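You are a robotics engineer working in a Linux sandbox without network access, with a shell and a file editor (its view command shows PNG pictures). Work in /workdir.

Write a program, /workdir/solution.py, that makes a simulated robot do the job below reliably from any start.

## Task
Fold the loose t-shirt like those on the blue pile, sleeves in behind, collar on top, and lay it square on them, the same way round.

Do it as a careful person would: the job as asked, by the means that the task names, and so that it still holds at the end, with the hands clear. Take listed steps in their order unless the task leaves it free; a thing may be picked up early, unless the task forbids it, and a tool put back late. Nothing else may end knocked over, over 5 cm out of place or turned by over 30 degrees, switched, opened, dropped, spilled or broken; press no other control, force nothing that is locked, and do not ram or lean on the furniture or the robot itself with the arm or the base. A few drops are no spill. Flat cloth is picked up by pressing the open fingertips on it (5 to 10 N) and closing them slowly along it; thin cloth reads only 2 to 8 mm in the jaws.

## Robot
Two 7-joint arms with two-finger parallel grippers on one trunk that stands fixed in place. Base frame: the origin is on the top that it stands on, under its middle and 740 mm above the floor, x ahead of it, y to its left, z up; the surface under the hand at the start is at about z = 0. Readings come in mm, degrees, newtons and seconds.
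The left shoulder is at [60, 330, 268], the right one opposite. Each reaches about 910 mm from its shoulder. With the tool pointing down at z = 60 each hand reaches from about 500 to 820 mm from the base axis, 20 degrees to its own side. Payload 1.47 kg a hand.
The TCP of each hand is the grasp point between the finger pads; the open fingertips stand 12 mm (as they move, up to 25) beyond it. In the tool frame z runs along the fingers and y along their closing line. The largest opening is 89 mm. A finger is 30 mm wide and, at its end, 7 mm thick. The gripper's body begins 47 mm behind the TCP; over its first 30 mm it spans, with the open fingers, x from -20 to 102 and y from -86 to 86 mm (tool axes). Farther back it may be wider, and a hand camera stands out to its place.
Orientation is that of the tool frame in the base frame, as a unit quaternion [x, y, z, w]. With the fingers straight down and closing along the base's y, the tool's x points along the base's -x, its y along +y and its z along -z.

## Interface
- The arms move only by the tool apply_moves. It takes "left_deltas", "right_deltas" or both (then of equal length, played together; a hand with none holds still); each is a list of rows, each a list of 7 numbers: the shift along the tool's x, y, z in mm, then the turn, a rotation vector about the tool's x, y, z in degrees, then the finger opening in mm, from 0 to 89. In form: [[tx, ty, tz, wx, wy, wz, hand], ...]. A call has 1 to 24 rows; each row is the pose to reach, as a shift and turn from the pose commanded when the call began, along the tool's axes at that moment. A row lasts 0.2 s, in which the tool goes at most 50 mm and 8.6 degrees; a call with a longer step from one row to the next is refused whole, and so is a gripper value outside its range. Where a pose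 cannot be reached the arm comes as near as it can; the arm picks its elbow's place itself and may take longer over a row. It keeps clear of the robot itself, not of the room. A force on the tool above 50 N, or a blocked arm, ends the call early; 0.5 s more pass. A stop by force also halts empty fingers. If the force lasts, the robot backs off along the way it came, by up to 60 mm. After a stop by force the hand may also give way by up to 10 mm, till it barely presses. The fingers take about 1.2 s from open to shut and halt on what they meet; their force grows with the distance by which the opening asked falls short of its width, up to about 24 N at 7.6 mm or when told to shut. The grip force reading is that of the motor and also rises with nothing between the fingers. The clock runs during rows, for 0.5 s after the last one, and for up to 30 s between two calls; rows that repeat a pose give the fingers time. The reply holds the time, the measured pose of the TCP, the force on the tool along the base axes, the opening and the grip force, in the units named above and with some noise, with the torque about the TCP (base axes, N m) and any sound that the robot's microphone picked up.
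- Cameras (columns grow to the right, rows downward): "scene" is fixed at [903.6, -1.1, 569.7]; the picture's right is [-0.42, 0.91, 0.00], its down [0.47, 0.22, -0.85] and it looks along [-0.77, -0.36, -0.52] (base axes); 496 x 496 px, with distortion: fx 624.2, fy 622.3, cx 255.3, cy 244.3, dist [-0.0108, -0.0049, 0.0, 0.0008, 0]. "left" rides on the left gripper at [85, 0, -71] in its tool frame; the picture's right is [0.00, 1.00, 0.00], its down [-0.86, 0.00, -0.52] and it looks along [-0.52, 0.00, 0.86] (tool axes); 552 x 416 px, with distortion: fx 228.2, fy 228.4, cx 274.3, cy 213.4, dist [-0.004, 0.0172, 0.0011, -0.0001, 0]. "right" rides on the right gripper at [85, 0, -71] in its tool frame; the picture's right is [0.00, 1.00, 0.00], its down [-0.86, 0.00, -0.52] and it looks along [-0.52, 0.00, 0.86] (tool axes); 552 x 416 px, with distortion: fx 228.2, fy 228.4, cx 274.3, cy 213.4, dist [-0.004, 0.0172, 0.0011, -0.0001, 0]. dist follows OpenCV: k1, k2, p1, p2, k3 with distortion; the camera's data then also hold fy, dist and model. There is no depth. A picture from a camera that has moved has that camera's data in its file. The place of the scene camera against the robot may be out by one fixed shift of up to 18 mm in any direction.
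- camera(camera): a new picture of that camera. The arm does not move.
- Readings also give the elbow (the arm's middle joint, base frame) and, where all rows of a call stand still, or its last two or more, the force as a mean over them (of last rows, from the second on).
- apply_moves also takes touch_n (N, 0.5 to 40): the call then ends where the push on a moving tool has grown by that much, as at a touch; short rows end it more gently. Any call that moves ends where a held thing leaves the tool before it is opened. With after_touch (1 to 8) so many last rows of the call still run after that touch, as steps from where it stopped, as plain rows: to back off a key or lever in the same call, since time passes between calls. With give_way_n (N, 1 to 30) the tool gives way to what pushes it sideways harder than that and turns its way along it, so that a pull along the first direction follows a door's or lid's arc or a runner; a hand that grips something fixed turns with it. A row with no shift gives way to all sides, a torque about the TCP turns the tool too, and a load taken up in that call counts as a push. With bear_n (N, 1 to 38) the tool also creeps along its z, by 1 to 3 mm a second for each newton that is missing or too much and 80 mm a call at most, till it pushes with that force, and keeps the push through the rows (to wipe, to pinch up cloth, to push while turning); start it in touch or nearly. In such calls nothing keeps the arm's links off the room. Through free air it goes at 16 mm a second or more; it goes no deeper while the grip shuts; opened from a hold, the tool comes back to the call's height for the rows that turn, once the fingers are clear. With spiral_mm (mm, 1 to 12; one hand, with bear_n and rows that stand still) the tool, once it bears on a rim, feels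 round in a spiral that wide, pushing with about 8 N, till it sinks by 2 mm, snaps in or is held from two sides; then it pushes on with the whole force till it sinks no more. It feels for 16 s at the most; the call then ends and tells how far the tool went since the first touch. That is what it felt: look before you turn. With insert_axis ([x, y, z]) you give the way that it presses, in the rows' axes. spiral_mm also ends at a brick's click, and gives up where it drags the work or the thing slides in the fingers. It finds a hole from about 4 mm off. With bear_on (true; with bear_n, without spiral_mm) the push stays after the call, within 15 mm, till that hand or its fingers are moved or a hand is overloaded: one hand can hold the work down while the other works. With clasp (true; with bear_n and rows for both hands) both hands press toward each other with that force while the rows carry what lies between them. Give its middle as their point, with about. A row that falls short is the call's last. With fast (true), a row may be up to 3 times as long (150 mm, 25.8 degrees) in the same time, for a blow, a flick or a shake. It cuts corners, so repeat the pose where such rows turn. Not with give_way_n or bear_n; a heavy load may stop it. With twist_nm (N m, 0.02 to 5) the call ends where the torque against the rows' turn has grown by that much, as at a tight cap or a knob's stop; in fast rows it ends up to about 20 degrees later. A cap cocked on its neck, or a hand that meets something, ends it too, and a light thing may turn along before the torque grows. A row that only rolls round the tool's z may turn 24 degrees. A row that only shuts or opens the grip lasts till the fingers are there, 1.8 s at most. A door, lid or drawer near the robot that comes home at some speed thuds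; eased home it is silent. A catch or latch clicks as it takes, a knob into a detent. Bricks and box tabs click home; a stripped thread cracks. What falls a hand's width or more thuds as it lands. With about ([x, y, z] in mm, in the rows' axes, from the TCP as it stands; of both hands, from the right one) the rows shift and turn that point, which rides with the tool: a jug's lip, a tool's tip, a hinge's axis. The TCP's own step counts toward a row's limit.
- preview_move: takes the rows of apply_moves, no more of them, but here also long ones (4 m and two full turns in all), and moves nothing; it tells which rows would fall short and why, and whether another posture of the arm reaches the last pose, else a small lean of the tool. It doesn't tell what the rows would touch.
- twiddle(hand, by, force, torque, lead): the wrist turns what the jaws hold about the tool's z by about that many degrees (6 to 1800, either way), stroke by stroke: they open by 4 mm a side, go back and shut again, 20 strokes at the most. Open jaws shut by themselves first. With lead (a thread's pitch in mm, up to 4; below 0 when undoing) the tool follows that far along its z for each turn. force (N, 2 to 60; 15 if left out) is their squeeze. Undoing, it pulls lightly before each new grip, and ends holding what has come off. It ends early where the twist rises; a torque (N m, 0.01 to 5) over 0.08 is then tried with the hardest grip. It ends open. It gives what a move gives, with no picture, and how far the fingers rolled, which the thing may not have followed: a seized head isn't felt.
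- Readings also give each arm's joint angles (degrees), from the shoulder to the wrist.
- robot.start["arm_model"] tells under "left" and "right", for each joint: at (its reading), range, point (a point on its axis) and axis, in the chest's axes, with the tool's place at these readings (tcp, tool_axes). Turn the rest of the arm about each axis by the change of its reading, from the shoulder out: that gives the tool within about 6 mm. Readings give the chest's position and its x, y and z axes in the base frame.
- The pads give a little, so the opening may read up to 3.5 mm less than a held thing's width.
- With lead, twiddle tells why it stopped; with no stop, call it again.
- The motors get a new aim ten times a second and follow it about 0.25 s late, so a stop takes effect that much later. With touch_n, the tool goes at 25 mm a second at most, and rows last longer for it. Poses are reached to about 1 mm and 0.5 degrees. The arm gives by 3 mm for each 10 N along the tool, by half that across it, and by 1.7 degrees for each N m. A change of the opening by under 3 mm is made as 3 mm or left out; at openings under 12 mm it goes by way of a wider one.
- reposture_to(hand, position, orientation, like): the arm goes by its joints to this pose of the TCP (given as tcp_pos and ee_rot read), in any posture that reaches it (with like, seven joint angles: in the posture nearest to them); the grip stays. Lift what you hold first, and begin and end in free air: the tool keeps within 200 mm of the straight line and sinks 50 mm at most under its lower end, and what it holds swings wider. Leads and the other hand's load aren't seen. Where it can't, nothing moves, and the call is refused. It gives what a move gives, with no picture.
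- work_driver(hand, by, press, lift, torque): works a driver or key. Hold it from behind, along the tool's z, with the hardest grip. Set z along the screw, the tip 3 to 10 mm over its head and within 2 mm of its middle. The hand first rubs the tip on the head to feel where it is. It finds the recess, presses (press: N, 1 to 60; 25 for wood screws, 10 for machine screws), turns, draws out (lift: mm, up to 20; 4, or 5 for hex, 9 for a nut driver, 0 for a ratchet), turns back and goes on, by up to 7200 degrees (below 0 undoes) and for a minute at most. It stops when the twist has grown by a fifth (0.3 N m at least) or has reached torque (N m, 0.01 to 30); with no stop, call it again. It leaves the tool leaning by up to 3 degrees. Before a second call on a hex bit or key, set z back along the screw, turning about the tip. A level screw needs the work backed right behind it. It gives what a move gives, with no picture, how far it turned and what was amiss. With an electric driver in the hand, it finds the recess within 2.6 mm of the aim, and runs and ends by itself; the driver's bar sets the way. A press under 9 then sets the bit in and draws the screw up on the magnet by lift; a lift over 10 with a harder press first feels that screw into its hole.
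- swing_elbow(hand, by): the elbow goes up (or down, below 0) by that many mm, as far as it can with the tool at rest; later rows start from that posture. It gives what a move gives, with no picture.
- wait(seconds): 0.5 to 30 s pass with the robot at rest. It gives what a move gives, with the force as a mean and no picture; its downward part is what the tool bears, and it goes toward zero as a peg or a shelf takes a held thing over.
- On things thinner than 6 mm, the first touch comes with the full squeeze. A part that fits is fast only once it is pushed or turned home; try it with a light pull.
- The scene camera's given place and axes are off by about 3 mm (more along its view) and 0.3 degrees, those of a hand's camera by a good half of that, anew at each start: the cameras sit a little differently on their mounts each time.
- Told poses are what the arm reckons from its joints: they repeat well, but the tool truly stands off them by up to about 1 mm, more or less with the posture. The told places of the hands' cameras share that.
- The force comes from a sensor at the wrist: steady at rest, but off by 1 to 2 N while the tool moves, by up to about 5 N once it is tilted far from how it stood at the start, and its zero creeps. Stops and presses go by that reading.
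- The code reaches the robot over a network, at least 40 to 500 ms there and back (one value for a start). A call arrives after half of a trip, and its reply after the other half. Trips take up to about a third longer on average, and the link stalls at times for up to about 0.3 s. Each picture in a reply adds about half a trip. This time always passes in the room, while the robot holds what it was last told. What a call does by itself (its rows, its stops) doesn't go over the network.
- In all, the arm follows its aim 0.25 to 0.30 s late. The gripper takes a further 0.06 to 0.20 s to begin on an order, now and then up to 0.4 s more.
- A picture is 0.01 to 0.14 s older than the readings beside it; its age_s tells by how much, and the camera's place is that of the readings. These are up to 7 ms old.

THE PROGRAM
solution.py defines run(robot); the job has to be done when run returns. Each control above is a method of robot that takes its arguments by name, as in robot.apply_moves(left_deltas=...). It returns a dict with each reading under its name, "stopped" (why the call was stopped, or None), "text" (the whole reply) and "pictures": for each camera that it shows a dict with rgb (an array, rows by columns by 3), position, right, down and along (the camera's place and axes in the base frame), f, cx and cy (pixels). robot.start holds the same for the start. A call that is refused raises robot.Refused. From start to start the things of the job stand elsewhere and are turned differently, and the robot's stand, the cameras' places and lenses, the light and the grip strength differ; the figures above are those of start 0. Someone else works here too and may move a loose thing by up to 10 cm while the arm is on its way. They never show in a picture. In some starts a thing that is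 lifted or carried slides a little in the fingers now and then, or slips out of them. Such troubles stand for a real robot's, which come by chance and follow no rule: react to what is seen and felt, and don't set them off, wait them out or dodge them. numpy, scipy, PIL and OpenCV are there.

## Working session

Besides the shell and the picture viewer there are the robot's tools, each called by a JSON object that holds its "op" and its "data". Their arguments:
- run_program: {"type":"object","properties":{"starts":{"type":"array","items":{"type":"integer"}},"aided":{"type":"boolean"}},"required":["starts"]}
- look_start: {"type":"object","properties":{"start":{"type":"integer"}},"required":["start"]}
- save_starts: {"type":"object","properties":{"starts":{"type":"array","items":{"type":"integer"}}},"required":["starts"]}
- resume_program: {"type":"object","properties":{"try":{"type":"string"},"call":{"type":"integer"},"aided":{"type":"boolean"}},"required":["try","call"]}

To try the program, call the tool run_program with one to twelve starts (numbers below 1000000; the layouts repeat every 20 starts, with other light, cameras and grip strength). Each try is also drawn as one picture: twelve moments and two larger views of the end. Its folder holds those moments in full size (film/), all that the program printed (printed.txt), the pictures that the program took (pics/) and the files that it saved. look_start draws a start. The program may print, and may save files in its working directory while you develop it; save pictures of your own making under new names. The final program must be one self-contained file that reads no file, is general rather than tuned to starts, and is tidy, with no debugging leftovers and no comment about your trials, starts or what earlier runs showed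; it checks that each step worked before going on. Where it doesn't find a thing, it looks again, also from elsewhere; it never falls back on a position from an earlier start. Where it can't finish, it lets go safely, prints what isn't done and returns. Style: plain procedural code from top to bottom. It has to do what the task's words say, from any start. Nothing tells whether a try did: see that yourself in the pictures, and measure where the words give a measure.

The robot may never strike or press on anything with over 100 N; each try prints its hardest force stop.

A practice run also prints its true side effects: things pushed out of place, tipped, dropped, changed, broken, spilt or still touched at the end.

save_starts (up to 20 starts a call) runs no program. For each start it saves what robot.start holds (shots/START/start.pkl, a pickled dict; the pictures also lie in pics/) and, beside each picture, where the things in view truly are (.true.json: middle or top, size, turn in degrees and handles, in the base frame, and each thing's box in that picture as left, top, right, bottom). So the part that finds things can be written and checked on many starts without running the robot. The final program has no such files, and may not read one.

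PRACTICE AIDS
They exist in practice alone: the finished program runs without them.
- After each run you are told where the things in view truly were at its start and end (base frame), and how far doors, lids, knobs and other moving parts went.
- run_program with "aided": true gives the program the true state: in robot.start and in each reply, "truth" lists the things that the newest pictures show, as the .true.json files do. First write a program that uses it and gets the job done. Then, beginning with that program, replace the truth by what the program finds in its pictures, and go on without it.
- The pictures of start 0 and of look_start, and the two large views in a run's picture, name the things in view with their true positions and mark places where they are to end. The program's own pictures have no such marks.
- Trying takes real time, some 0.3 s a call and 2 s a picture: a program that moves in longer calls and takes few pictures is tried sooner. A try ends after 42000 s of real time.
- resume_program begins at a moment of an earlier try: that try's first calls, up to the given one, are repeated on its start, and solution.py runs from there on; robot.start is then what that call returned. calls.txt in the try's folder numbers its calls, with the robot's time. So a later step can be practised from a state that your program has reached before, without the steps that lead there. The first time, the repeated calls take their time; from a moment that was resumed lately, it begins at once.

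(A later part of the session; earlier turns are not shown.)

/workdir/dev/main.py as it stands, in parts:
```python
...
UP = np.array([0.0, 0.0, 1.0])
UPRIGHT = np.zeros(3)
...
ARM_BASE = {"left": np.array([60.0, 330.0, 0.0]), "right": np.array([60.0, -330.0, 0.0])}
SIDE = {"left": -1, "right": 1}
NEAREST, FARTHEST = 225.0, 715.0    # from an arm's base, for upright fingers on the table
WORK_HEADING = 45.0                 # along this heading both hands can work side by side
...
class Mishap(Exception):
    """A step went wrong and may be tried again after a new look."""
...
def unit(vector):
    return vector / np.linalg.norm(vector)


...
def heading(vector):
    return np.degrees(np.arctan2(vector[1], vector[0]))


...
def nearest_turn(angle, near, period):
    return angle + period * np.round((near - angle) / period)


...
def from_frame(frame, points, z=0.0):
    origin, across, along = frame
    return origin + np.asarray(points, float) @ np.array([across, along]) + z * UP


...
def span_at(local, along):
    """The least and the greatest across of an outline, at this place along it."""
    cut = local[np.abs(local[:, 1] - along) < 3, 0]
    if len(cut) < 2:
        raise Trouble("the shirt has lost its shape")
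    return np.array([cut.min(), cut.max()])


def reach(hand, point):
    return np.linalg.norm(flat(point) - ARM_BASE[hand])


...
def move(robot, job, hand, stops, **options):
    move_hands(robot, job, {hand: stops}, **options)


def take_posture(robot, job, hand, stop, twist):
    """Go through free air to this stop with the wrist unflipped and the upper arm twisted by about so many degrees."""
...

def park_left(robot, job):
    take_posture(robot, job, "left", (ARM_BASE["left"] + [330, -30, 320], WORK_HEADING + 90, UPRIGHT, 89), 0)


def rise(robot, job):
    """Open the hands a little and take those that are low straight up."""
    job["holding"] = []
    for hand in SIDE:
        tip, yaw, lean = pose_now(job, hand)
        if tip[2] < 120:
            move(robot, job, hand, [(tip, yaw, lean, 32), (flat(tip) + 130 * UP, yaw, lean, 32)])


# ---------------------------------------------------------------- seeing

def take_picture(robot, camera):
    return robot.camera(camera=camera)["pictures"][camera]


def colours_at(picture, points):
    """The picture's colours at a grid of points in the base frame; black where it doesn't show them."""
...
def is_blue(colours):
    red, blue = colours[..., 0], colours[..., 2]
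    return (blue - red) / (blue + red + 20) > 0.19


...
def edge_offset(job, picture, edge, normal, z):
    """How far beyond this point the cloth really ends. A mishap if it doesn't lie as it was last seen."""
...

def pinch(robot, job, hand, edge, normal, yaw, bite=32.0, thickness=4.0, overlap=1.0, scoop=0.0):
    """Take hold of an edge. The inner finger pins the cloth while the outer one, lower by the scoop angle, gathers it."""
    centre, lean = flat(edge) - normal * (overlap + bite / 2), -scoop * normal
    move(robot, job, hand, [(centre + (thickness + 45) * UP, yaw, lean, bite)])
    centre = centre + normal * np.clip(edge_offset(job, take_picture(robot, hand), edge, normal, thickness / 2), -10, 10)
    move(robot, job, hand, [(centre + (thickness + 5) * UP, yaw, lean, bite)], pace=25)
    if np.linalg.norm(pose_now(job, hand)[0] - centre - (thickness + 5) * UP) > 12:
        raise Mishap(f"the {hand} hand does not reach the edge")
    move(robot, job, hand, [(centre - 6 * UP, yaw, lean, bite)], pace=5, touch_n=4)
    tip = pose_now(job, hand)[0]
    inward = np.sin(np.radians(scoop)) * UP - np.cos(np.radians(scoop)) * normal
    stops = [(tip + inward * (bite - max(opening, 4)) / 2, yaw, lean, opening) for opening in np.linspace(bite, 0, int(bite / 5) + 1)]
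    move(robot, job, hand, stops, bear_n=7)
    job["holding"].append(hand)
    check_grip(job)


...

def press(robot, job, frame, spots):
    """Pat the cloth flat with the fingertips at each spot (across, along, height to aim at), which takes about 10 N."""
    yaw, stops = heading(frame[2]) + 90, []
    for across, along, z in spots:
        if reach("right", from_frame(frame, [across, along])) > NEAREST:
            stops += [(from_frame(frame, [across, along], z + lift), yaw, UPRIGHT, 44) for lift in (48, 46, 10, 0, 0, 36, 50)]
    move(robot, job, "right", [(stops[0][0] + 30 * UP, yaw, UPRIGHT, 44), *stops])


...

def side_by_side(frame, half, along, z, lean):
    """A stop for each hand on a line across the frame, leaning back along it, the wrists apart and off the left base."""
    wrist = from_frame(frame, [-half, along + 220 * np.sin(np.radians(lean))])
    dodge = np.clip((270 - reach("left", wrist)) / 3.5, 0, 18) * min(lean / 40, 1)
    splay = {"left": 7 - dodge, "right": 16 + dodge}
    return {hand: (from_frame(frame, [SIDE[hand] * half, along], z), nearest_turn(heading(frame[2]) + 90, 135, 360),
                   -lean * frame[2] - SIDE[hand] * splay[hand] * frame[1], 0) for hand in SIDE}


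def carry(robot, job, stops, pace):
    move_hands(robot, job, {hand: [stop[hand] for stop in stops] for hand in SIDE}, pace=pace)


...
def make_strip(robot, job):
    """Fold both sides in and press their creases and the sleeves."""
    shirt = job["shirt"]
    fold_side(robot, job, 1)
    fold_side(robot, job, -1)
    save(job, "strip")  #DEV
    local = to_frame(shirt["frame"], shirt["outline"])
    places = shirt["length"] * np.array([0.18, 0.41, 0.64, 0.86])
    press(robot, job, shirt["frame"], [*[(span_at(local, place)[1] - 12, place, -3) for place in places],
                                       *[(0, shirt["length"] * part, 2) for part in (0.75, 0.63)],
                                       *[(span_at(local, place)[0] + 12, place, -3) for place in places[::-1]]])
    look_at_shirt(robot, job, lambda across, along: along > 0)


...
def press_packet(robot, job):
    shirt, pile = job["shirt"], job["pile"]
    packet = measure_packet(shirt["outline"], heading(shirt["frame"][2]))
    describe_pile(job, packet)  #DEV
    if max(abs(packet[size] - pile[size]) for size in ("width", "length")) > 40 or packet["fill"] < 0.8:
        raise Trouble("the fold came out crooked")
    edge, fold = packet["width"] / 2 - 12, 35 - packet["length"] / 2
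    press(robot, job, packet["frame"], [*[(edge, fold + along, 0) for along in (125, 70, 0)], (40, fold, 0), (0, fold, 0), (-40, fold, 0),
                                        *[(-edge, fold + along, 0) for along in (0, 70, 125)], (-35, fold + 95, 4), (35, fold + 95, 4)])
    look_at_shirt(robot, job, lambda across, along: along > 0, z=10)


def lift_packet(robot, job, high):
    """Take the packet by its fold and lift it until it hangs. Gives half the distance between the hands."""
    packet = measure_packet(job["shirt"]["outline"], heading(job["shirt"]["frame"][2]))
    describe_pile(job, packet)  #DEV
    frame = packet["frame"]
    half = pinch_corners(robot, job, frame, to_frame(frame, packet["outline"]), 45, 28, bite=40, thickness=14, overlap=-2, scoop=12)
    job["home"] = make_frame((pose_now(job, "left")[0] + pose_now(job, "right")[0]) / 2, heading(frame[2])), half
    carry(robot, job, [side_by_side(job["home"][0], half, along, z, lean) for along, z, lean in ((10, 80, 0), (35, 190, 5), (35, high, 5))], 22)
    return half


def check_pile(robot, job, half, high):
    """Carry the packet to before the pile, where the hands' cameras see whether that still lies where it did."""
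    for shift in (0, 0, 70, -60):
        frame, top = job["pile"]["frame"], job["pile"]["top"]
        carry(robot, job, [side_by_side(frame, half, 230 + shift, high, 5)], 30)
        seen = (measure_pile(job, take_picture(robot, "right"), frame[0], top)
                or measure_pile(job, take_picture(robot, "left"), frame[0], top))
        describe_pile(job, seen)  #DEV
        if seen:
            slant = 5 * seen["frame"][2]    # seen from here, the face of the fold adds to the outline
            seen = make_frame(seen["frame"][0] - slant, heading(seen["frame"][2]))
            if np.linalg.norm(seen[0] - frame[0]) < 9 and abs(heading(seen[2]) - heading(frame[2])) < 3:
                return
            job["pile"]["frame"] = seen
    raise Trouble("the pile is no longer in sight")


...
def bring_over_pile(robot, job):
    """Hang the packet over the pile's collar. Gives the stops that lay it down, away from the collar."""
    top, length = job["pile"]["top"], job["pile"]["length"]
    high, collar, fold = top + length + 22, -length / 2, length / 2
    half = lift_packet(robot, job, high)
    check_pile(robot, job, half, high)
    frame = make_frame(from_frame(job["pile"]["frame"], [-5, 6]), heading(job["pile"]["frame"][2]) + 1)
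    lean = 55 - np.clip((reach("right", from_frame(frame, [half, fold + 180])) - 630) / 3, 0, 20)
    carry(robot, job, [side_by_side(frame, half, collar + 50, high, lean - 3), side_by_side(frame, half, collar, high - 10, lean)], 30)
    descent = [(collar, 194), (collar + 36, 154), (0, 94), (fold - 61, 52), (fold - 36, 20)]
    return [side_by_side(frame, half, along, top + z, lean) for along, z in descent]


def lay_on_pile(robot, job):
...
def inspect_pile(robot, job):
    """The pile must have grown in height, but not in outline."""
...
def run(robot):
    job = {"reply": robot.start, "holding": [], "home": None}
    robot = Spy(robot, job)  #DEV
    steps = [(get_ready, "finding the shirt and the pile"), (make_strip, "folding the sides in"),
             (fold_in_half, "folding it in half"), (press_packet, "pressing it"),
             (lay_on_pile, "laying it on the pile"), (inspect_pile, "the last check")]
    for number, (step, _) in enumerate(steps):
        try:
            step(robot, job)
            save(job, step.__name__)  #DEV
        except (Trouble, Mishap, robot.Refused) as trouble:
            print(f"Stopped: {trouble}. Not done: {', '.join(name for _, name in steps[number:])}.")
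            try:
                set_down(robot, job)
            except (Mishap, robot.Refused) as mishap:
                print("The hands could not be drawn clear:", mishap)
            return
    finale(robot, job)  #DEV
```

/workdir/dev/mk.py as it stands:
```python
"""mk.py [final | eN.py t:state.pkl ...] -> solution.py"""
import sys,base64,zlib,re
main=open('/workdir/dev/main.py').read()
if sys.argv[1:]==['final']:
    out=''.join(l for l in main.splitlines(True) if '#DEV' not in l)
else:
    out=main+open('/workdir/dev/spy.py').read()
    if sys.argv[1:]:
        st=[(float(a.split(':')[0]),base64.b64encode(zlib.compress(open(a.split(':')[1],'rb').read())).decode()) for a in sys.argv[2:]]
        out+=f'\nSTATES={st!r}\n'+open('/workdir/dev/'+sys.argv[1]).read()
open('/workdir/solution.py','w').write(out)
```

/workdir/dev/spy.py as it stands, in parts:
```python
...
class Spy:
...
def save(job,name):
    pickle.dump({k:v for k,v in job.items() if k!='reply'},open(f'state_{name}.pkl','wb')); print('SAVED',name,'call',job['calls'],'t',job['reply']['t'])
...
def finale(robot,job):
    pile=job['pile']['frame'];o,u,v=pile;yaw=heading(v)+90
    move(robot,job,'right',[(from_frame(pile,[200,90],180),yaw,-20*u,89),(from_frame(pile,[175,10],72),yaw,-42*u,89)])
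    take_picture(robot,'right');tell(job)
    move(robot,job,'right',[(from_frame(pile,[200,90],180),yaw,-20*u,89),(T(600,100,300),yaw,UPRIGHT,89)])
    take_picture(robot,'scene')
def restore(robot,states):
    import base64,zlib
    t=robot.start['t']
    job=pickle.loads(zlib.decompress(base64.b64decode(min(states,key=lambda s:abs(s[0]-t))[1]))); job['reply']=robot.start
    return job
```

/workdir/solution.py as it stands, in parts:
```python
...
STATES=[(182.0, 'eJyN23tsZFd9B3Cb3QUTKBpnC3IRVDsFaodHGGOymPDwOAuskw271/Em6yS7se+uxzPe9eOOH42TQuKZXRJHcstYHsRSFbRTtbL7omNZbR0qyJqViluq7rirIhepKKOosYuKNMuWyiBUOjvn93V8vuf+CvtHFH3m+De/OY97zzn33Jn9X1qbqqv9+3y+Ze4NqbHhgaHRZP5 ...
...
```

```bash
cd /workdir && python3 - <<'EOF'
s=open('dev/main.py').read()
def rep(a,b):
    global s
    assert s.count(a)==1,(a,s.count(a))
    s=s.replace(a,b)
rep('''def pinch(robot, job, hand, edge, normal, yaw, bite=32.0, thickness=4.0, overlap=1.0, scoop=0.0):''',
    '''def pinch(robot, job, hand, edge, normal, yaw, bite=32.0, thickness=4.0, overlap=1.0, scoop=0.0, adjust=10.0):''')
rep('''    centre = centre + normal * np.clip(edge_offset(job, take_picture(robot, hand), edge, normal, thickness / 2), -10, 10)
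''','''    offset = edge_offset(job, take_picture(robot, hand), edge, normal, thickness / 2)
    centre = centre + normal * np.clip(offset, -adjust, adjust)
''')
rep('''def side_by_side(frame, half, along, z, lean):
    """A stop for each hand on a line across the frame, leaning back along it, the wrists apart and off the left base."""
''','''def side_by_side(frame, half, along, z, lean, stagger=UPRIGHT):
    """A stop for each hand on a line across the frame, leaning back along it, the wrists apart and off the left base."""
''')
rep('''    return {hand: (from_frame(frame, [SIDE[hand] * half, along], z), nearest_turn(heading(frame[2]) + 90, 135, 360),
                   -lean * frame[2] - SIDE[hand] * splay[hand] * frame[1], 0) for hand in SIDE}
''','''    yaw = nearest_turn(heading(frame[2]) + 90, 135, 360)
    return {hand: (from_frame(frame, [side * half, along], z) + side * stagger, yaw, -lean * frame[2] - side * splay[hand] * frame[1], 0)
            for hand, side in SIDE.items()}
''')
rep('''45, 28, bite=40, thickness=14, overlap=-2, scoop=12)
''','''45, 28,
                         bite=40, thickness=14, overlap=-1, scoop=12, adjust=0)
''')
rep('''def check_pile(robot, job, half, high):''','''def measure_stagger(robot, job, half, high):
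    """By how much the right hand has to lead, and the left to lag, for the packet to hang straight."""
    across, along = np.meshgrid(np.arange(30.0, 150.0), np.arange(-25.0, 100.0))
    points = from_frame(job["home"][0], np.dstack([across, along]), high - 165)
    corner = 30 + (is_blue(colours_at(take_picture(robot, "right"), points)).sum(axis=0) > 3).sum()
    skew = corner - half - 27
    print("## skew", corner, skew)  #DEV
    if abs(skew) > 45:
        raise Mishap("the packet hangs crooked")
    return (np.clip(skew, -5, 5) - skew) * half / 190


def check_pile(robot, job, half, high):''')
rep('''    check_pile(robot, job, half, high)
''','''    stagger = measure_stagger(robot, job, half, high)
    check_pile(robot, job, half, high)
''')
rep('''    carry(robot, job, [side_by_side(frame, half, collar + 50, high, lean - 3), side_by_side(frame, half, collar, high - 10, lean)], 30)
    descent = [(collar, 194), (collar + 36, 154), (0, 94), (fold - 61, 52), (fold - 36, 20)]
    return [side_by_side(frame, half, along, top + z, lean) for along, z in descent]
''','''    carry(robot, job, [side_by_side(frame, half, collar + 50, high, lean - 3, stagger * UP),
                       side_by_side(frame, half, collar, high - 10, lean, stagger * UP)], 30)
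    descent = [(collar, 194, 0), (collar + 36, 154, 0.2), (0, 94, 0.5), (fold - 61, 52, 0.8), (fold - 36, 20, 1)]
    return [side_by_side(frame, half, along, top + z, lean, stagger * unit(laid * frame[2] + (1 - laid) * UP)) for along, z, laid in descent]
''')
open('dev/main.py','w').write(s)
EOF
cat > dev/e17.py <<'EOF'
_lift=lift_packet
def lift_packet(robot,job,high):
    half=_lift(robot,job,high)
    for tilt in (0,8,-8,0):
        s=side_by_side(job['home'][0],half,35,high,5,tilt*UP)
        carry(robot,job,[s,s],22)
        print('tilt',tilt); 
        try: measure_stagger(robot,job,half,high)
        except Mishap: pass
    return half
def run(robot):
    job=restore(robot,STATES);robot=Spy(robot,job)
    lay_on_pile(robot,job)
    inspect_pile(robot,job)
    save(job,'laid')
    finale(robot,job)
    frame=job['pile']['frame'];yaw=heading(frame[2])+90;top=job['pile']['top']
    take_posture(robot,job,'right',(from_frame(frame,[60,80],200),yaw,UPRIGHT,44),0)
    for a,b in ((65,72),(0,72),(-65,72),(-65,5),(0,5),(65,5)):
        move(robot,job,'right',[(from_frame(frame,[a,b],top+62),yaw,UPRIGHT,44),(from_frame(frame,[a,b],top+42),yaw,UPRIGHT,44)])
        move(robot,job,'right',[(from_frame(frame,[a,b],top-15),yaw,UPRIGHT,44)],pace=5,touch_n=7)
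        move(robot,job,'right',[(from_frame(frame,[a,b],top+62),yaw,UPRIGHT,44)])
    inspect_pile(robot,job)
    finale(robot,job)
EOF
python3 dev/mk.py e17.py 182:runs/024_start53/state_press_packet.pkl
```

```text
(no output)
```

{"op": "resume_program", "data": {"try": "024_start53", "call": 80, "aided": true}}

```text
start 53: the program ran to its end; ended at 284 s after 67 calls; force stops 0; side effects: none; picture: runs/026_start53/film.png
truly, at the start (base frame, mm): blue t-shirt middle [441.0, -434.0, 2.0], its own corners (two of the hem, then the upper outer ends) [[358.0, -707.0, 2.0], [156.0, -441.0, 2.0], [380.0, -164.0, 3.0], [685.0, -565.0, 3.0]], the middle of its top edge [603.0, -311.0, 2.0], 100% lying open; folded blue t-shirt middle [175.0, -93.0, 31.0], turned 134.0 degrees; folded blue t-shirt middle [161.0, -94.0, 10.0], turned 131.0 degrees
truly, at the end (base frame, mm): blue t-shirt middle [176.0, -81.0, 54.0], its own corners (two of the hem, then the upper outer ends) [[163.0, -187.0, 44.0], [87.0, -111.0, 53.0], [151.0, -136.0, 52.0], [111.0, -74.0, 61.0]], the middle of its top edge [83.0, -155.0, 43.0], 29% lying open
 153, 18, 45, 92] eb=-241  
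127 run           t=255.4 r (123,131,76.4) Fz=0.0 w=43.9 gf=0.0 q=[25, -13, 47, 150, 14, 40, 105] eb=-206  
128 run           t=257.8 r (124,133,48.9) Fz=3.7 w=44.4 gf=0.3 q=[22, -7, 49, 151, 9, 34, 109] eb=-178 stopped in row 9 (right hand): the force on the tool changed by as muc 
129 run           t=258.8 r (124,131,96.7) Fz=0.1 w=43.9 gf=0.0 q=[26, -17, 45, 149, 17, 45, 102] eb=-227  
130 run           t=260.1 r (123,65,76.4) Fz=-0.1 w=43.9 gf=0.0 q=[35, -28, 44, 160, 28, 45, 100] eb=-288  
131 run           t=262.3 r (123,66,51.1) Fz=4.1 w=44.4 gf=0.1 q=[33, -22, 47, 161, 27, 38, 101] eb=-260 stopped in row 8 (right hand): the force on the tool changed by as muc 
132 run           t=263.3 r (123,64,96.4) Fz=0.3 w=43.9 gf=0.0 q=[36, -32, 42, 159, 28, 50, 100] eb=-307  
133 run           t=264.6 r (189,64,77.0) Fz=0.3 w=43.9 gf=0.1 q=[33, -33, 35, 165, 26, 46, 90] eb=-307  
134 run           t=266.8 r (189,66,49.9) Fz=4.7 w=35.2 gf=0.4 q=[32, -27, 38, 166, 26, 38, 90] eb=-275 stopped in row 8 (right hand): the force on the tool changed by as muc 
135 run           t=268.0 r (188,62,95.4) Fz=0.0 w=43.9 gf=0.0 q=[33, -37, 34, 164, 26, 51, 90] eb=-325  
136 run           t=269.2 r (254,64,76.8) Fz=0.2 w=43.9 gf=0.0 q=[27, -35, 27, 168, 21, 46, 80] eb=-306  
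137 run           t=271.4 r (253,66,50.7) Fz=3.7 w=44.4 gf=0.6 q=[26, -29, 29, 170, 22, 38, 80] eb=-278 stopped in row 8 (right hand): the force on the tool changed by as muc 
138 run           t=272.5 r (253,63,95.9) Fz=0.1 w=43.9 gf=0.0 q=[27, -39, 26, 167, 21, 51, 80] eb=-324  
139 take_posture  t=274.1 r (231,102,169.8) Fz=0.2 w=88.8 gf=0.1 q=[25, -37, 26, 152, 18, 63, 84] eb=-315  
140 take_posture  t=276.0 r (163,220,290.3) Fz=-0.1 w=88.8 gf=0.1 q=[76, 7, -7, 94, -12, 98, 113] eb=-113  
142 take_posture  t=277.6 r (163,104,290.2) Fz=0.1 w=88.8 gf=0.0 q=[56, -14, 17, 116, -8, 97, 118] eb=-216  
## packet (181.0,58.6) hd=43.8 188x229 fill=0.92 top=61.0 edge=45.0,326.5 true pile (189.5,58.0) hd=44.0
Done: the shirt lies folded on the pile, at most 19 mm over its edges.
144 finale        t=280.9 r (363,69,72.3) Fz=0.4 w=88.8 gf=0.1 q=[37, 1, -36, 145, 32, 70, 25] eb=-146  
## TRUE  top 72.0 c [(-8, 9, 54)] corners [(87, 103, 60), (-95, 102, 45), (-97, -105, 50), (71, -109, 49)] own [(59, -74, 44), (-48, -76, 53), (14, -47, 52), (-58, -33, 61)] neck [(-19, -109, 43)]
146 finale        t=283.7 r (601,100,300.1) Fz=0.1 w=88.8 gf=0.1 q=[34, -10, -34, 110, -6, 79, 47] eb=-205
```

```bash
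cd /workdir && grep -E "^##|tilt|Done|edge off| run |pinch  " runs/026*/printed.txt | cut -c1-200 | head -60; ls runs/026*/pics/*.png | xargs -n1 basename | tr '\n' ' '; python3 dev/w.py 026_53:pR-6 R-4 pR-2 R-1 R-12 R-11 cols=3
```

```text
## packet (506.8,218.0) hd=47.4 195x216 fill=0.97 top=None edge=45.0,326.5 true pile (189.5,58.0) hd=44.0
 82 pinch         t=186.8 r (578,135,59.8) Fz=0.3 w=39.6 gf=0.1 q=[8, 4, -8, 141, 20, 28, 25] eb=-136  
  edge offset -0.5 bare 0
 84 pinch         t=188.0 r (577,134,18.2) Fz=0.5 w=39.6 gf=0.0 q=[7, 11, -6, 141, 27, 22, 20] eb=-110  
 85 pinch         t=189.7 r (577,136,5.0) Fz=1.7 w=39.6 gf=0.1 q=[6, 13, -4, 141, 30, 19, 16] eb=-101 stopped in row 5 (right hand): the force on the tool changed by as muc 
 86 pinch         t=192.1 r (578,153,7.4) Fz=6.4 w=7.9 gf=19.3 q=[8, 15, -5, 138, 28, 20, 20] eb=-94  
 88 pinch         t=198.1 l (441,134,58.1) Fz=-0.7 w=40.4 gf=0.2 q=[50, 49, 18, 70, -27, 69, 32] eb=235  
  edge offset -10.5 bare 0
 90 pinch         t=199.3 l (440,134,18.4) Fz=-0.1 w=40.4 gf=0.1 q=[51, 52, 17, 72, -28, 65, 33] eb=234  
 91 pinch         t=200.9 l (441,133,4.8) Fz=0.9 w=40.4 gf=0.7 q=[51, 54, 17, 72, -28, 63, 33] eb=234 stopped in row 5 (left hand): the force on the tool changed by as much 
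 92 pinch         t=203.6 l (442,151,6.6) Fz=5.7 w=8.4 gf=20.2 q=[49, 52, 17, 74, -28, 62, 32] eb=243  
tilt 0
## skew 76 -19.007988923427945
tilt 8
## skew 81 -14.007988923427945
tilt -8
## skew 72 -23.007988923427945
tilt 0
## skew 76 -19.007988923427945
## skew 77 -18.007988923427945
## packet (188.1,63.9) hd=44.6 177x222 fill=0.93 top=35.0 edge=45.0,326.5 true pile (189.5,58.0) hd=44.0
## packet (183.9,60.3) hd=43.3 178x219 fill=0.94 top=70.0 edge=45.0,326.5 true pile (189.5,58.0) hd=44.0
Done: the shirt lies folded on the pile, at most 15 mm over its edges.
## TRUE  top 79.0 c [(-6, 8, 58)] corners [(87, 98, 66), (-96, 99, 50), (-95, -106, 45), (64, -116, 43)] own [(55, -73, 45), (-50, -75, 51), (15, -44, 52), (-54, -37, 67)] neck [(-17, -114, 43)]
121 run           t=246.3 r (253,131,77.3) Fz=0.4 w=43.9 gf=0.0 q=[20, -18, 30, 156, 14, 41, 84] eb=-225  
122 run           t=248.6 r (253,133,50.3) Fz=4.0 w=44.4 gf=0.8 q=[19, -13, 32, 157, 12, 34, 85] eb=-197 stopped in row 8 (right hand): the force on the tool changed by as muc 
123 run           t=249.6 r (253,129,96.2) Fz=0.0 w=43.9 gf=0.1 q=[21, -22, 29, 155, 15, 45, 83] eb=-242  
124 run           t=250.8 r (189,132,77.5) Fz=0.1 w=43.9 gf=0.1 q=[24, -17, 38, 154, 16, 41, 93] eb=-222  
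125 run           t=253.2 r (188,133,46.8) Fz=3.8 w=44.4 gf=0.3 q=[22, -10, 40, 155, 12, 34, 96] eb=-191 stopped in row 9 (right hand): the force on the tool changed by as muc 
126 run           t=254.2 r (188,131,96.3) Fz=0.0 w=43.9 gf=0.1 q=[24, -21, 37, 153, 18, 45, 92] eb=-241  
127 run           t=255.4 r (123,131,76.4) Fz=0.0 w=43.9 gf=0.0 q=[25, -13, 47, 150, 14, 40, 105] eb=-206  
128 run           t=257.8 r (124,133,48.9) Fz=3.7 w=44.4 gf=0.3 q=[22, -7, 49, 151, 9, 34, 109] eb=-178 stopped in row 9 (right hand): the force on the tool changed by as muc 
129 run           t=258.8 r (124,131,96.7) Fz=0.1 w=43.9 gf=0.0 q=[26, -17, 45, 149, 17, 45, 102] eb=-227  
130 run           t=260.1 r (123,65,76.4) Fz=-0.1 w=43.9 gf=0.0 q=[35, -28, 44, 160, 28, 45, 100] eb=-288  
131 run           t=262.3 r (123,66,51.1) Fz=4.1 w=44.4 gf=0.1 q=[33, -22, 47, 161, 27, 38, 101] eb=-260 stopped in row 8 (right hand): the force on the tool changed by as muc 
132 run           t=263.3 r (123,64,96.4) Fz=0.3 w=43.9 gf=0.0 q=[36, -32, 42, 159, 28, 50, 100] eb=-307  
133 run           t=264.6 r (189,64,77.0) Fz=0.3 w=43.9 gf=0.1 q=[33, -33, 35, 165, 26, 46, 90] eb=-307  
134 run           t=266.8 r (189,66,49.9) Fz=4.7 w=35.2 gf=0.4 q=[32, -27, 38, 166, 26, 38, 90] eb=-275 stopped in row 8 (right hand): the force on the tool changed by as muc 
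135 run           t=268.0 r (188,62,95.4) Fz=0.0 w=43.9 gf=0.0 q=[33, -37, 34, 164, 26, 51, 90] eb=-325  
136 run           t=269.2 r (254,64,76.8) Fz=0.2 w=43.9 gf=0.0 q=[27, -35, 27, 168, 21, 46, 80] eb=-306  
137 run           t=271.4 r (253,66,50.7) Fz=3.7 w=44.4 gf=0.6 q=[26, -29, 29, 170, 22, 38, 80] eb=-278 stopped in row 8 (right hand): the force on the tool changed by as muc 
138 run           t=272.5 r (253,63,95.9) Fz=0.1 w=43.9 gf=0.0 q=[27, -39, 26, 167, 21, 51, 80] eb=-324  
## packet (181.0,58.6) hd=43.8 188x229 fill=0.92 top=61.0 edge=45.0,326.5 true pile (189.5,58.0) hd=44.0
Done: the shirt lies folded on the pile, at most 19 mm over its edges.
## TRUE  top 72.0 c [(-8, 9, 54)] corners [(87, 103, 60), (-95, 102, 45), (-97, -105, 50), (71, -109, 49)] own [(59, -74, 44), (-48, -76, 53), (14, -47, 52), (-58, -33, 61)] neck [(-19, -109, 43)]
106_scene.png 109_right.png 116_left.png 123_right.png 125_right.png 127_right.png 129_right.png 130_right.png 132_right.png 142_right.png 144_right.png 146_right.png 148_scene.png 173_right.png 175_right.png 177_right.png 180_scene.png 
```

View /workdir/dev/v.png

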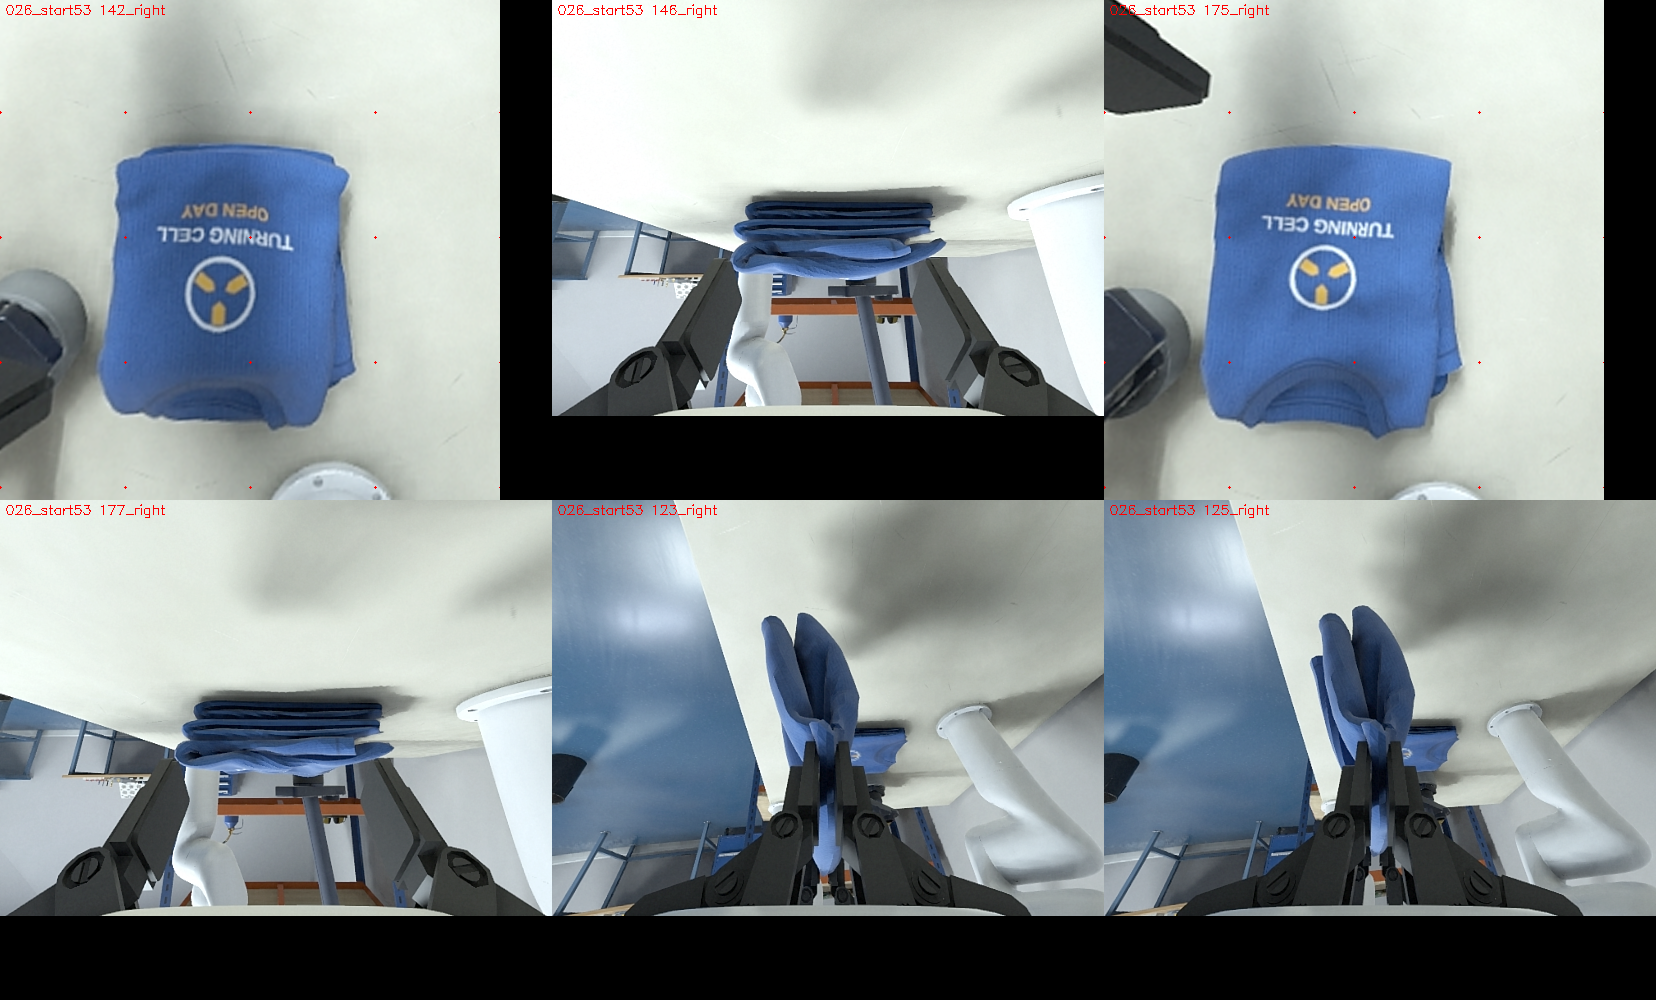

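```bash
cd /workdir && python3 - <<'EOF'
s=open('dev/main.py').read()
def rep(a,b,n=1):
    global s
    assert s.count(a)==n,(a,s.count(a))
    s=s.replace(a,b)
rep("def side_by_side(frame, half, along, z, lean, stagger=UPRIGHT):","def side_by_side(frame, half, along, z, lean):")
rep("[side * half, along], z) + side * stagger, yaw","[side * half, along], z), yaw")
rep('''def measure_stagger(robot, job, half, high):
    """By how much the right hand has to lead, and the left to lag, for the packet to hang straight."""
''','''def measure_sway(robot, job, half, high):
    """How far to the right of its fold the packet's lower end hangs, by its right corner."""
''')
rep('''    skew = corner - half - 27
    print("## skew", corner, skew)  #DEV
    if abs(skew) > 45:
        raise Mishap("the packet hangs crooked")
    return (np.clip(skew, -5, 5) - skew) * half / 190
''','''    sway = corner - half - 27
    print("## sway", corner, sway)  #DEV
    if abs(sway) > 45:
        raise Mishap("the packet hangs crooked")
    return 0.8 * (sway - np.clip(sway, -4, 4))    # some of it is the cloth curling
''')
rep("    stagger = measure_stagger(robot, job, half, high)\n","    sway = measure_sway(robot, job, half, high)\n")
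rep('''[-5, 6]), heading(job["pile"]["frame"][2]) + 1)''','''[-4 - sway / 2, 6]), heading(job["pile"]["frame"][2]) + 1 - np.degrees(sway / 200))''')
rep('''    carry(robot, job, [side_by_side(frame, half, collar + 50, high, lean - 3, stagger * UP),
                       side_by_side(frame, half, collar, high - 10, lean, stagger * UP)], 30)
    descent = [(collar, 194, 0), (collar + 36, 154, 0.2), (0, 94, 0.5), (fold - 61, 52, 0.8), (fold - 36, 20, 1)]
    return [side_by_side(frame, half, along, top + z, lean, stagger * unit(laid * frame[2] + (1 - laid) * UP)) for along, z, laid in descent]
''','''    carry(robot, job, [side_by_side(frame, half, collar + 50, high, lean - 3), side_by_side(frame, half, collar, high - 10, lean)], 30)
    descent = [(collar, 194), (collar + 36, 154), (0, 94), (fold - 61, 52), (fold - 36, 20)]
    return [side_by_side(frame, half, along, top + z, lean) for along, z in descent]
''')
rep('''def park_left(robot, job):
    take_posture(robot, job, "left", (ARM_BASE["left"] + [330, -30, 320], WORK_HEADING + 90, UPRIGHT, 89), 0)
''','''def park(robot, job, hand):
    take_posture(robot, job, hand, (ARM_BASE[hand] + [330, -30, 320], WORK_HEADING + 90, UPRIGHT, 89), 0)
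''')
rep('''    rise(robot, job)
    park_left(robot, job)


def inspect_pile''','''    rise(robot, job)


def smooth_pile(robot, job):
    pile = job["pile"]
    fold, top = pile["length"] / 2 - 35, pile["top"] + 10
    park(robot, job, "right")
    press(robot, job, "left", pile["frame"], [*[(across, fold, top) for across in (62, 0, -62)],
                                              *[(across, fold - 65, top + 1) for across in (-62, 0, 62)],
                                              *[(across, fold - 125, top + 4) for across in (62, 0, -62)]])
    park(robot, job, "left")


def inspect_pile''')
s=s.replace('park_left(robot, job)','park(robot, job, "left")')
rep('''def press(robot, job, frame, spots):''','''def press(robot, job, hand, frame, spots):''')
rep('''        if reach("right", from_frame(frame, [across, along])) > NEAREST:''','''        if reach(hand, from_frame(frame, [across, along])) > NEAREST:''')
rep('''    move(robot, job, "right", [(stops[0][0] + 30 * UP, yaw, UPRIGHT, 44), *stops])''','''    move(robot, job, hand, [(stops[0][0] + 30 * UP, yaw, UPRIGHT, 44), *stops])''')
rep('''    press(robot, job, shirt["frame"], [*[(span_at(local, place)[1] - 12, place, -3) for place in places],
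                                       *[(0, shirt["length"] * part, 2) for part in (0.75, 0.63)],
                                       *[(span_at(local, place)[0] + 12, place, -3) for place in places[::-1]]])
''','''    spots = [*[(span_at(local, place)[1] - 12, place, -3) for place in places],
             *[(0, shirt["length"] * part, 2) for part in (0.75, 0.63)],
             *[(span_at(local, place)[0] + 12, place, -3) for place in places[::-1]]]
    press(robot, job, "right", shirt["frame"], spots)
''')
rep('''    press(robot, job, packet["frame"], [*[(edge, fold + along, 0) for along in (125, 70, 0)], (40, fold, 0), (0, fold, 0), (-40, fold, 0),
                                        *[(-edge, fold + along, 0) for along in (0, 70, 125)], (-35, fold + 95, 4), (35, fold + 95, 4)])
''','''    spots = [*[(edge, fold + along, 0) for along in (125, 70, 0)], *[(across, fold, 0) for across in (40, 0, -40)],
             *[(-edge, fold + along, 0) for along in (0, 70, 125)], *[(across, fold + 95, 4) for across in (-35, 35)]]
    press(robot, job, "right", packet["frame"], spots)
''')
rep('''    park(robot, job, "right")
    press(robot, job, "left", pile["frame"], [*[(across, fold, top) for across in (62, 0, -62)],
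                                              *[(across, fold - 65, top + 1) for across in (-62, 0, 62)],
                                              *[(across, fold - 125, top + 4) for across in (62, 0, -62)]])
''','''    spots = [*[(across, fold, top) for across in (62, 0, -62)], *[(across, fold - 65, top + 1) for across in (-62, 0, 62)],
             *[(across, fold - 125, top + 4) for across in (62, 0, -62)]]
    park(robot, job, "right")
    press(robot, job, "left", pile["frame"], spots)
''')
rep('''(lay_on_pile, "laying it on the pile"), (inspect_pile, "the last check")]''','''(lay_on_pile, "laying it on the pile"), (smooth_pile, "smoothing it"), (inspect_pile, "the last check")]''')
open('dev/main.py','w').write(s)
EOF
cat > dev/e18.py <<'EOF'
def run(robot):
    job=restore(robot,STATES);robot=Spy(robot,job)
    lay_on_pile(robot,job)
    save(job,'laid')
    smooth_pile(robot,job)
    inspect_pile(robot,job)
    finale(robot,job)
EOF
python3 dev/mk.py e18.py 182:runs/024_start53/state_press_packet.pkl 227:runs/024_start58/state_press_packet.pkl 273:runs/024_start41/state_press_packet.pkl
```

```text
(no output)
```

{"op": "resume_program", "data": {"try": "024_start53", "call": 80, "aided": true}}

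```text
start 53: the program ran to its end; ended at 259 s after 35 calls; force stops 0; side effects: none; picture: runs/027_start53/film.png
truly, at the start (base frame, mm): blue t-shirt middle [441.0, -434.0, 2.0], its own corners (two of the hem, then the upper outer ends) [[358.0, -707.0, 2.0], [156.0, -441.0, 2.0], [380.0, -164.0, 3.0], [685.0, -565.0, 3.0]], the middle of its top edge [603.0, -311.0, 2.0], 100% lying open; folded blue t-shirt middle [175.0, -93.0, 31.0], turned 134.0 degrees; folded blue t-shirt middle [161.0, -94.0, 10.0], turned 131.0 degrees
truly, at the end (base frame, mm): blue t-shirt middle [178.0, -83.0, 54.0], its own corners (two of the hem, then the upper outer ends) [[155.0, -174.0, 45.0], [101.0, -101.0, 53.0], [154.0, -137.0, 49.0], [108.0, -81.0, 58.0]], the middle of its top edge [82.0, -158.0, 43.0], 29% lying open
208.6 r (258,291,275.5) Fz=-0.1 w=7.2 gf=22.1 q=[31, 6, 8, 99, 15, 83, 82] eb=-110  
## packet (188.0,63.9) hd=44.5 177x221 fill=0.93 top=35.0 edge=45.0,326.5 true pile (189.5,58.0) hd=44.0
 97 bring_over_pi t=212.8 l (126,-46,266.1) Fz=-0.4 w=7.6 gf=18.2 q=[44, -31, 26, 149, 82, 55, -22] eb=250  
 97 bring_over_pi t=212.8 r (262,-41,266.8) Fz=-0.4 w=6.8 gf=21.7 q=[29, -12, 8, 129, 7, 120, 79] eb=-197  
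 98 lay_on_pile   t=218.7 l (117,134,54.5) Fz=-0.3 w=7.6 gf=18.9 q=[27, 1, 10, 159, 79, 57, -73] eb=284  
 98 lay_on_pile   t=218.7 r (252,143,55.4) Fz=0.4 w=6.8 gf=21.6 q=[35, 39, 8, 98, 5, 99, 84] eb=33  
 99 let_go        t=221.5 r (263,176,166.1) Fz=-0.4 w=29.5 gf=0.1 q=[32, 9, 8, 113, 9, 87, 80] eb=-96  
 99 let_go        t=221.5 l (110,167,167.0) Fz=0.2 w=29.5 gf=0.1 q=[25, -42, 21, 161, 50, 60, -26] eb=204  
SAVED laid call 99 t 221.5
100 take_posture  t=223.9 r (530,22,320.5) Fz=-0.1 w=29.5 gf=0.0 q=[-5, -28, 0, 124, 0, 84, 40] eb=-250  
101 take_posture  t=226.1 r (531,20,318.9) Fz=0.1 w=88.8 gf=0.1 q=[-5, -28, 0, 124, 0, 84, 40] eb=-250  
102 press         t=231.7 l (127,134,55.3) Fz=0.4 w=43.6 gf=0.1 q=[13, -14, 59, 152, 20, 36, 9] eb=215  
103 press         t=237.1 l (250,69,56.0) Fz=0.4 w=43.6 gf=0.2 q=[18, 26, 55, 122, -30, 46, 46] eb=309  
104 press         t=242.6 l (126,9,58.5) Fz=0.5 w=43.6 gf=0.1 q=[13, 12, 72, 139, -18, 39, 53] eb=274  
105 press         t=244.1 l (126,9,98.9) Fz=-0.4 w=43.6 gf=0.0 q=[-17, 9, 102, 138, -12, 45, 49] eb=280  
106 take_posture  t=245.8 l (110,129,171.0) Fz=0.1 w=88.3 gf=0.0 q=[-50, 42, 128, 144, -34, 68, 55] eb=449  
107 take_posture  t=249.3 l (63,488,320.7) Fz=-0.5 w=88.3 gf=0.0 q=[5, -29, 0, 124, 0, 84, -40] eb=215  
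108 take_posture  t=251.8 r (163,220,290.3) Fz=0.2 w=88.8 gf=0.0 q=[75, 7, -7, 94, -13, 98, 114] eb=-113  
110 take_posture  t=253.2 r (163,104,290.2) Fz=0.3 w=88.8 gf=0.1 q=[57, -14, 16, 116, -8, 97, 118] eb=-216  
## packet (182.2,59.7) hd=42.8 184x227 fill=0.94 top=63.0 edge=45.0,326.5 true pile (189.5,58.0) hd=44.0
Done: the shirt lies folded on the pile, at most 14 mm over its edges.
112 finale        t=256.4 r (364,70,71.5) Fz=0.2 w=88.8 gf=0.0 q=[38, 2, -37, 144, 32, 70, 25] eb=-143  
## TRUE  top 73.0 c [(-5, 9, 54)] corners [(92, 99, 59), (-91, 104, 46), (-104, -94, 43), (74, -112, 45)] own [(44, -71, 45), (-46, -59, 53), (17, -46, 49), (-55, -40, 58)] neck [(-18, -112, 43)]
114 finale        t=259.1 r (599,102,300.7) Fz=0.0 w=88.8 gf=0.0 q=[34, -10, -34, 110, -6, 79, 47] eb=-204
```

{"op": "resume_program", "data": {"try": "024_start58", "call": 110, "aided": true}}

```text
start 58: the program ran to its end; ended at 301 s after 35 calls; force stops 0; side effects: none; picture: runs/028_start58/film.png
truly, at the start (base frame, mm): blue t-shirt middle [478.0, -394.0, 2.0], its own corners (two of the hem, then the upper outer ends) [[441.0, -677.0, 2.0], [198.0, -449.0, 2.0], [373.0, -138.0, 3.0], [741.0, -483.0, 3.0]], the middle of its top edge [617.0, -246.0, 2.0], 100% lying open; folded blue t-shirt middle [203.0, -83.0, 31.0], turned 156.0 degrees; folded blue t-shirt middle [192.0, -90.0, 10.0], turned 153.0 degrees
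truly, at the end (base frame, mm): blue t-shirt middle [204.0, -77.0, 53.0], its own corners (two of the hem, then the upper outer ends) [[221.0, -166.0, 49.0], [118.0, -127.0, 51.0], [225.0, -137.0, 58.0], [143.0, -100.0, 57.0]], the middle of its top edge [158.0, -186.0, 43.0], 30% lying open
54.9 r (173,325,274.3) Fz=-0.1 w=7.7 gf=22.6 q=[37, 19, 14, 81, 10, 90, 74] eb=-46  
## packet (196.0,94.1) hd=66.3 176x219 fill=0.93 top=35.0 edge=45.2,326.7 true pile (202.2,84.9) hd=66.0
127 bring_over_pi t=258.2 l (169,-34,266.1) Fz=-0.2 w=6.8 gf=13.9 q=[45, -32, 32, 150, 90, 37, -14] eb=249  
127 bring_over_pi t=258.2 r (289,10,263.0) Fz=-0.5 w=7.1 gf=21.7 q=[34, -1, 12, 118, -4, 120, 70] eb=-145  
128 lay_on_pile   t=263.2 l (104,135,54.5) Fz=0.8 w=6.8 gf=14.2 q=[26, -5, 12, 166, 87, 55, -63] eb=274  
128 lay_on_pile   t=263.2 r (224,182,54.8) Fz=2.3 w=7.7 gf=21.6 q=[39, 52, 12, 79, 1, 111, 77] eb=71  
129 let_go        t=266.0 r (232,219,161.8) Fz=0.0 w=29.6 gf=0.3 q=[30, 25, 14, 94, 9, 98, 68] eb=-23  
129 let_go        t=266.0 l (95,168,166.0) Fz=0.3 w=29.9 gf=0.3 q=[22, -42, 22, 160, 48, 65, -8] eb=196  
SAVED laid call 129 t 266.0
130 take_posture  t=268.0 r (530,21,320.0) Fz=0.2 w=29.6 gf=0.0 q=[-5, -28, 0, 124, 0, 84, 40] eb=-251  
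131 take_posture  t=269.4 r (530,22,320.2) Fz=-0.5 w=88.7 gf=0.2 q=[-5, -28, 0, 124, 0, 84, 40] eb=-250  
132 press         t=274.8 l (113,133,55.4) Fz=0.6 w=44.0 gf=0.0 q=[13, -18, 60, 154, 26, 38, 28] eb=204  
133 press         t=280.2 l (254,120,56.4) Fz=0.7 w=44.0 gf=0.1 q=[13, 21, 53, 126, -25, 43, 59] eb=313  
134 press         t=285.6 l (160,17,58.0) Fz=0.0 w=44.0 gf=0.0 q=[21, 15, 61, 134, -20, 40, 73] eb=275  
135 press         t=287.0 l (160,18,98.7) Fz=-0.1 w=44.0 gf=0.0 q=[14, 6, 68, 133, -7, 45, 64] eb=260  
136 take_posture  t=288.4 l (136,135,170.7) Fz=0.0 w=88.7 gf=0.0 q=[19, -29, 45, 142, 23, 61, 26] eb=193  
137 take_posture  t=290.5 l (63,488,320.3) Fz=0.0 w=88.7 gf=0.0 q=[5, -28, 0, 124, 0, 84, -40] eb=216  
138 take_posture  t=292.9 r (173,248,289.5) Fz=-0.2 w=88.7 gf=0.1 q=[77, 11, -12, 89, -12, 98, 110] eb=-93  
140 take_posture  t=294.4 r (174,133,290.0) Fz=0.2 w=88.7 gf=0.0 q=[57, -10, 14, 113, -10, 96, 116] eb=-195  
## packet (199.4,85.6) hd=64.5 187x225 fill=0.93 top=61.0 edge=45.2,326.7 true pile (201.5,87.0) hd=66.0
Done: the shirt lies folded on the pile, at most 11 mm over its edges.
142 finale        t=297.7 r (357,160,71.5) Fz=0.0 w=88.7 gf=0.0 q=[28, 20, -14, 120, 29, 79, 22] eb=-55  
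## TRUE  top 72.0 c [(-2, 4, 53)] corners [(99, -98, 43), (92, 95, 56), (-83, 103, 49), (-98, -108, 46)] own [(50, -71, 49), (-60, -77, 51), (42, -43, 58), (-48, -42, 57)] neck [(1, -115, 43)]
144 finale        t=300.8 r (601,100,299.3) Fz=-0.2 w=88.7 gf=0.1 q=[22, -9, -23, 110, -3, 79, 23] eb=-197
```

{"op": "resume_program", "data": {"try": "024_start41", "call": 111, "aided": true}}

```text
start 41: the program ran to its end; ended at 363 s after 35 calls; force stops 0; side effects: none; picture: runs/029_start41/film.png
truly, at the start (base frame, mm): blue t-shirt middle [471.0, -428.0, 2.0], its own corners (two of the hem, then the upper outer ends) [[373.0, -696.0, 2.0], [185.0, -421.0, 2.0], [423.0, -155.0, 3.0], [707.0, -571.0, 3.0]], the middle of its top edge [638.0, -313.0, 2.0], 100% lying open; folded blue t-shirt middle [211.0, -67.0, 31.0], turned 113.0 degrees; folded blue t-shirt middle [202.0, -66.0, 10.0], turned 110.0 degrees
truly, at the end (base frame, mm): blue t-shirt middle [212.0, -61.0, 52.0], its own corners (two of the hem, then the upper outer ends) [[155.0, -134.0, 48.0], [120.0, -30.0, 49.0], [159.0, -98.0, 47.0], [168.0, -47.0, 51.0]], the middle of its top edge [96.0, -98.0, 40.0], 30% lying open
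,291,275.0) Fz=-0.8 w=9.2 gf=22.8 q=[26, 4, 3, 101, 17, 79, 91] eb=-122  
## packet (195.0,108.8) hd=23.4 179x223 fill=0.93 top=34.0 edge=45.1,330.5 true pile (196.6,101.8) hd=23.0
128 bring_over_pi t=313.9 l (91,35,263.4) Fz=-1.7 w=6.3 gf=21.7 q=[24, -25, 23, 143, 62, 87, -42] eb=228  
128 bring_over_pi t=313.9 r (218,-13,262.9) Fz=-3.3 w=8.5 gf=19.9 q=[26, -14, 5, 132, 21, 115, 95] eb=-206  
129 lay_on_pile   t=319.2 l (157,204,52.9) Fz=-1.3 w=6.3 gf=21.1 q=[13, 20, 14, 132, 44, 70, -69] eb=343  
129 lay_on_pile   t=319.2 r (283,155,54.1) Fz=-0.5 w=8.9 gf=21.1 q=[27, 38, 2, 101, 17, 96, 89] eb=19  
130 let_go        t=322.4 r (306,181,163.8) Fz=-2.0 w=30.0 gf=0.1 q=[27, 7, 1, 116, 17, 84, 89] eb=-108  
130 let_go        t=322.4 l (164,237,165.5) Fz=-1.0 w=29.6 gf=0.0 q=[15, -14, 17, 139, 34, 68, -51] eb=253  
SAVED laid call 130 t 322.4
131 take_posture  t=324.6 r (530,21,320.1) Fz=0.3 w=30.0 gf=0.0 q=[-5, -28, 0, 124, 0, 84, 40] eb=-250  
132 take_posture  t=326.5 r (531,22,320.0) Fz=0.3 w=88.8 gf=0.0 q=[-5, -28, 0, 124, 0, 84, 40] eb=-250  
133 press         t=332.3 l (166,197,54.1) Fz=0.7 w=43.7 gf=0.3 q=[24, -5, 34, 149, 5, 35, -13] eb=255  
134 press         t=338.0 l (258,90,54.4) Fz=0.3 w=43.7 gf=0.1 q=[31, 20, 38, 123, -18, 43, 13] eb=278  
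135 press         t=343.7 l (119,81,58.0) Fz=0.2 w=43.7 gf=0.2 q=[31, -7, 47, 149, 9, 36, 4] eb=239  
136 press         t=345.5 l (120,81,98.1) Fz=-0.2 w=43.7 gf=0.1 q=[30, -15, 47, 147, 16, 45, -2] eb=228  
137 take_posture  t=347.7 l (106,183,169.6) Fz=0.0 w=88.8 gf=0.1 q=[31, -34, 29, 150, 18, 62, -20] eb=221  
138 take_posture  t=349.4 l (63,489,320.4) Fz=0.0 w=88.8 gf=0.0 q=[6, -28, -1, 124, 0, 84, -40] eb=217  
139 take_posture  t=352.3 r (171,265,289.6) Fz=0.7 w=88.8 gf=0.1 q=[77, 15, -13, 84, -12, 99, 109] eb=-78  
141 take_posture  t=354.7 r (172,150,289.7) Fz=0.9 w=88.8 gf=0.0 q=[57, -7, 14, 109, -11, 97, 116] eb=-178  
## packet (187.3,103.5) hd=20.0 191x227 fill=0.91 top=62.0 edge=45.1,330.5 true pile (196.6,101.8) hd=23.0
Done: the shirt lies folded on the pile, at most 17 mm over its edges.
143 finale        t=358.9 r (361,47,72.1) Fz=-1.1 w=88.8 gf=0.0 q=[46, -19, -55, 160, 26, 55, 43] eb=-258  
## TRUE  top 71.0 c [(-5, 3, 52)] corners [(93, 95, 62), (-86, 102, 46), (-103, -105, 43), (83, -111, 43)] own [(40, -78, 48), (-70, -69, 49), (8, -60, 47), (-35, -32, 51)] neck [(-16, -118, 40)]
145 finale        t=362.6 r (600,102,299.9) Fz=0.3 w=88.8 gf=0.1 q=[35, -10, -35, 109, -6, 79, 69] eb=-202
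```

```bash
cd /workdir && grep -hE "sway" runs/02[789]*/printed.txt; python3 dev/w.py 027_53:pR-2 028_58:pR-2 029_41:pR-2 027_53:R-1 028_58:R-1 029_41:R-1 cols=3
```

```text
## sway 81 -14.007988923427945
## sway 103 11.713140444015195
## sway 92 -2.8196584172944767
```

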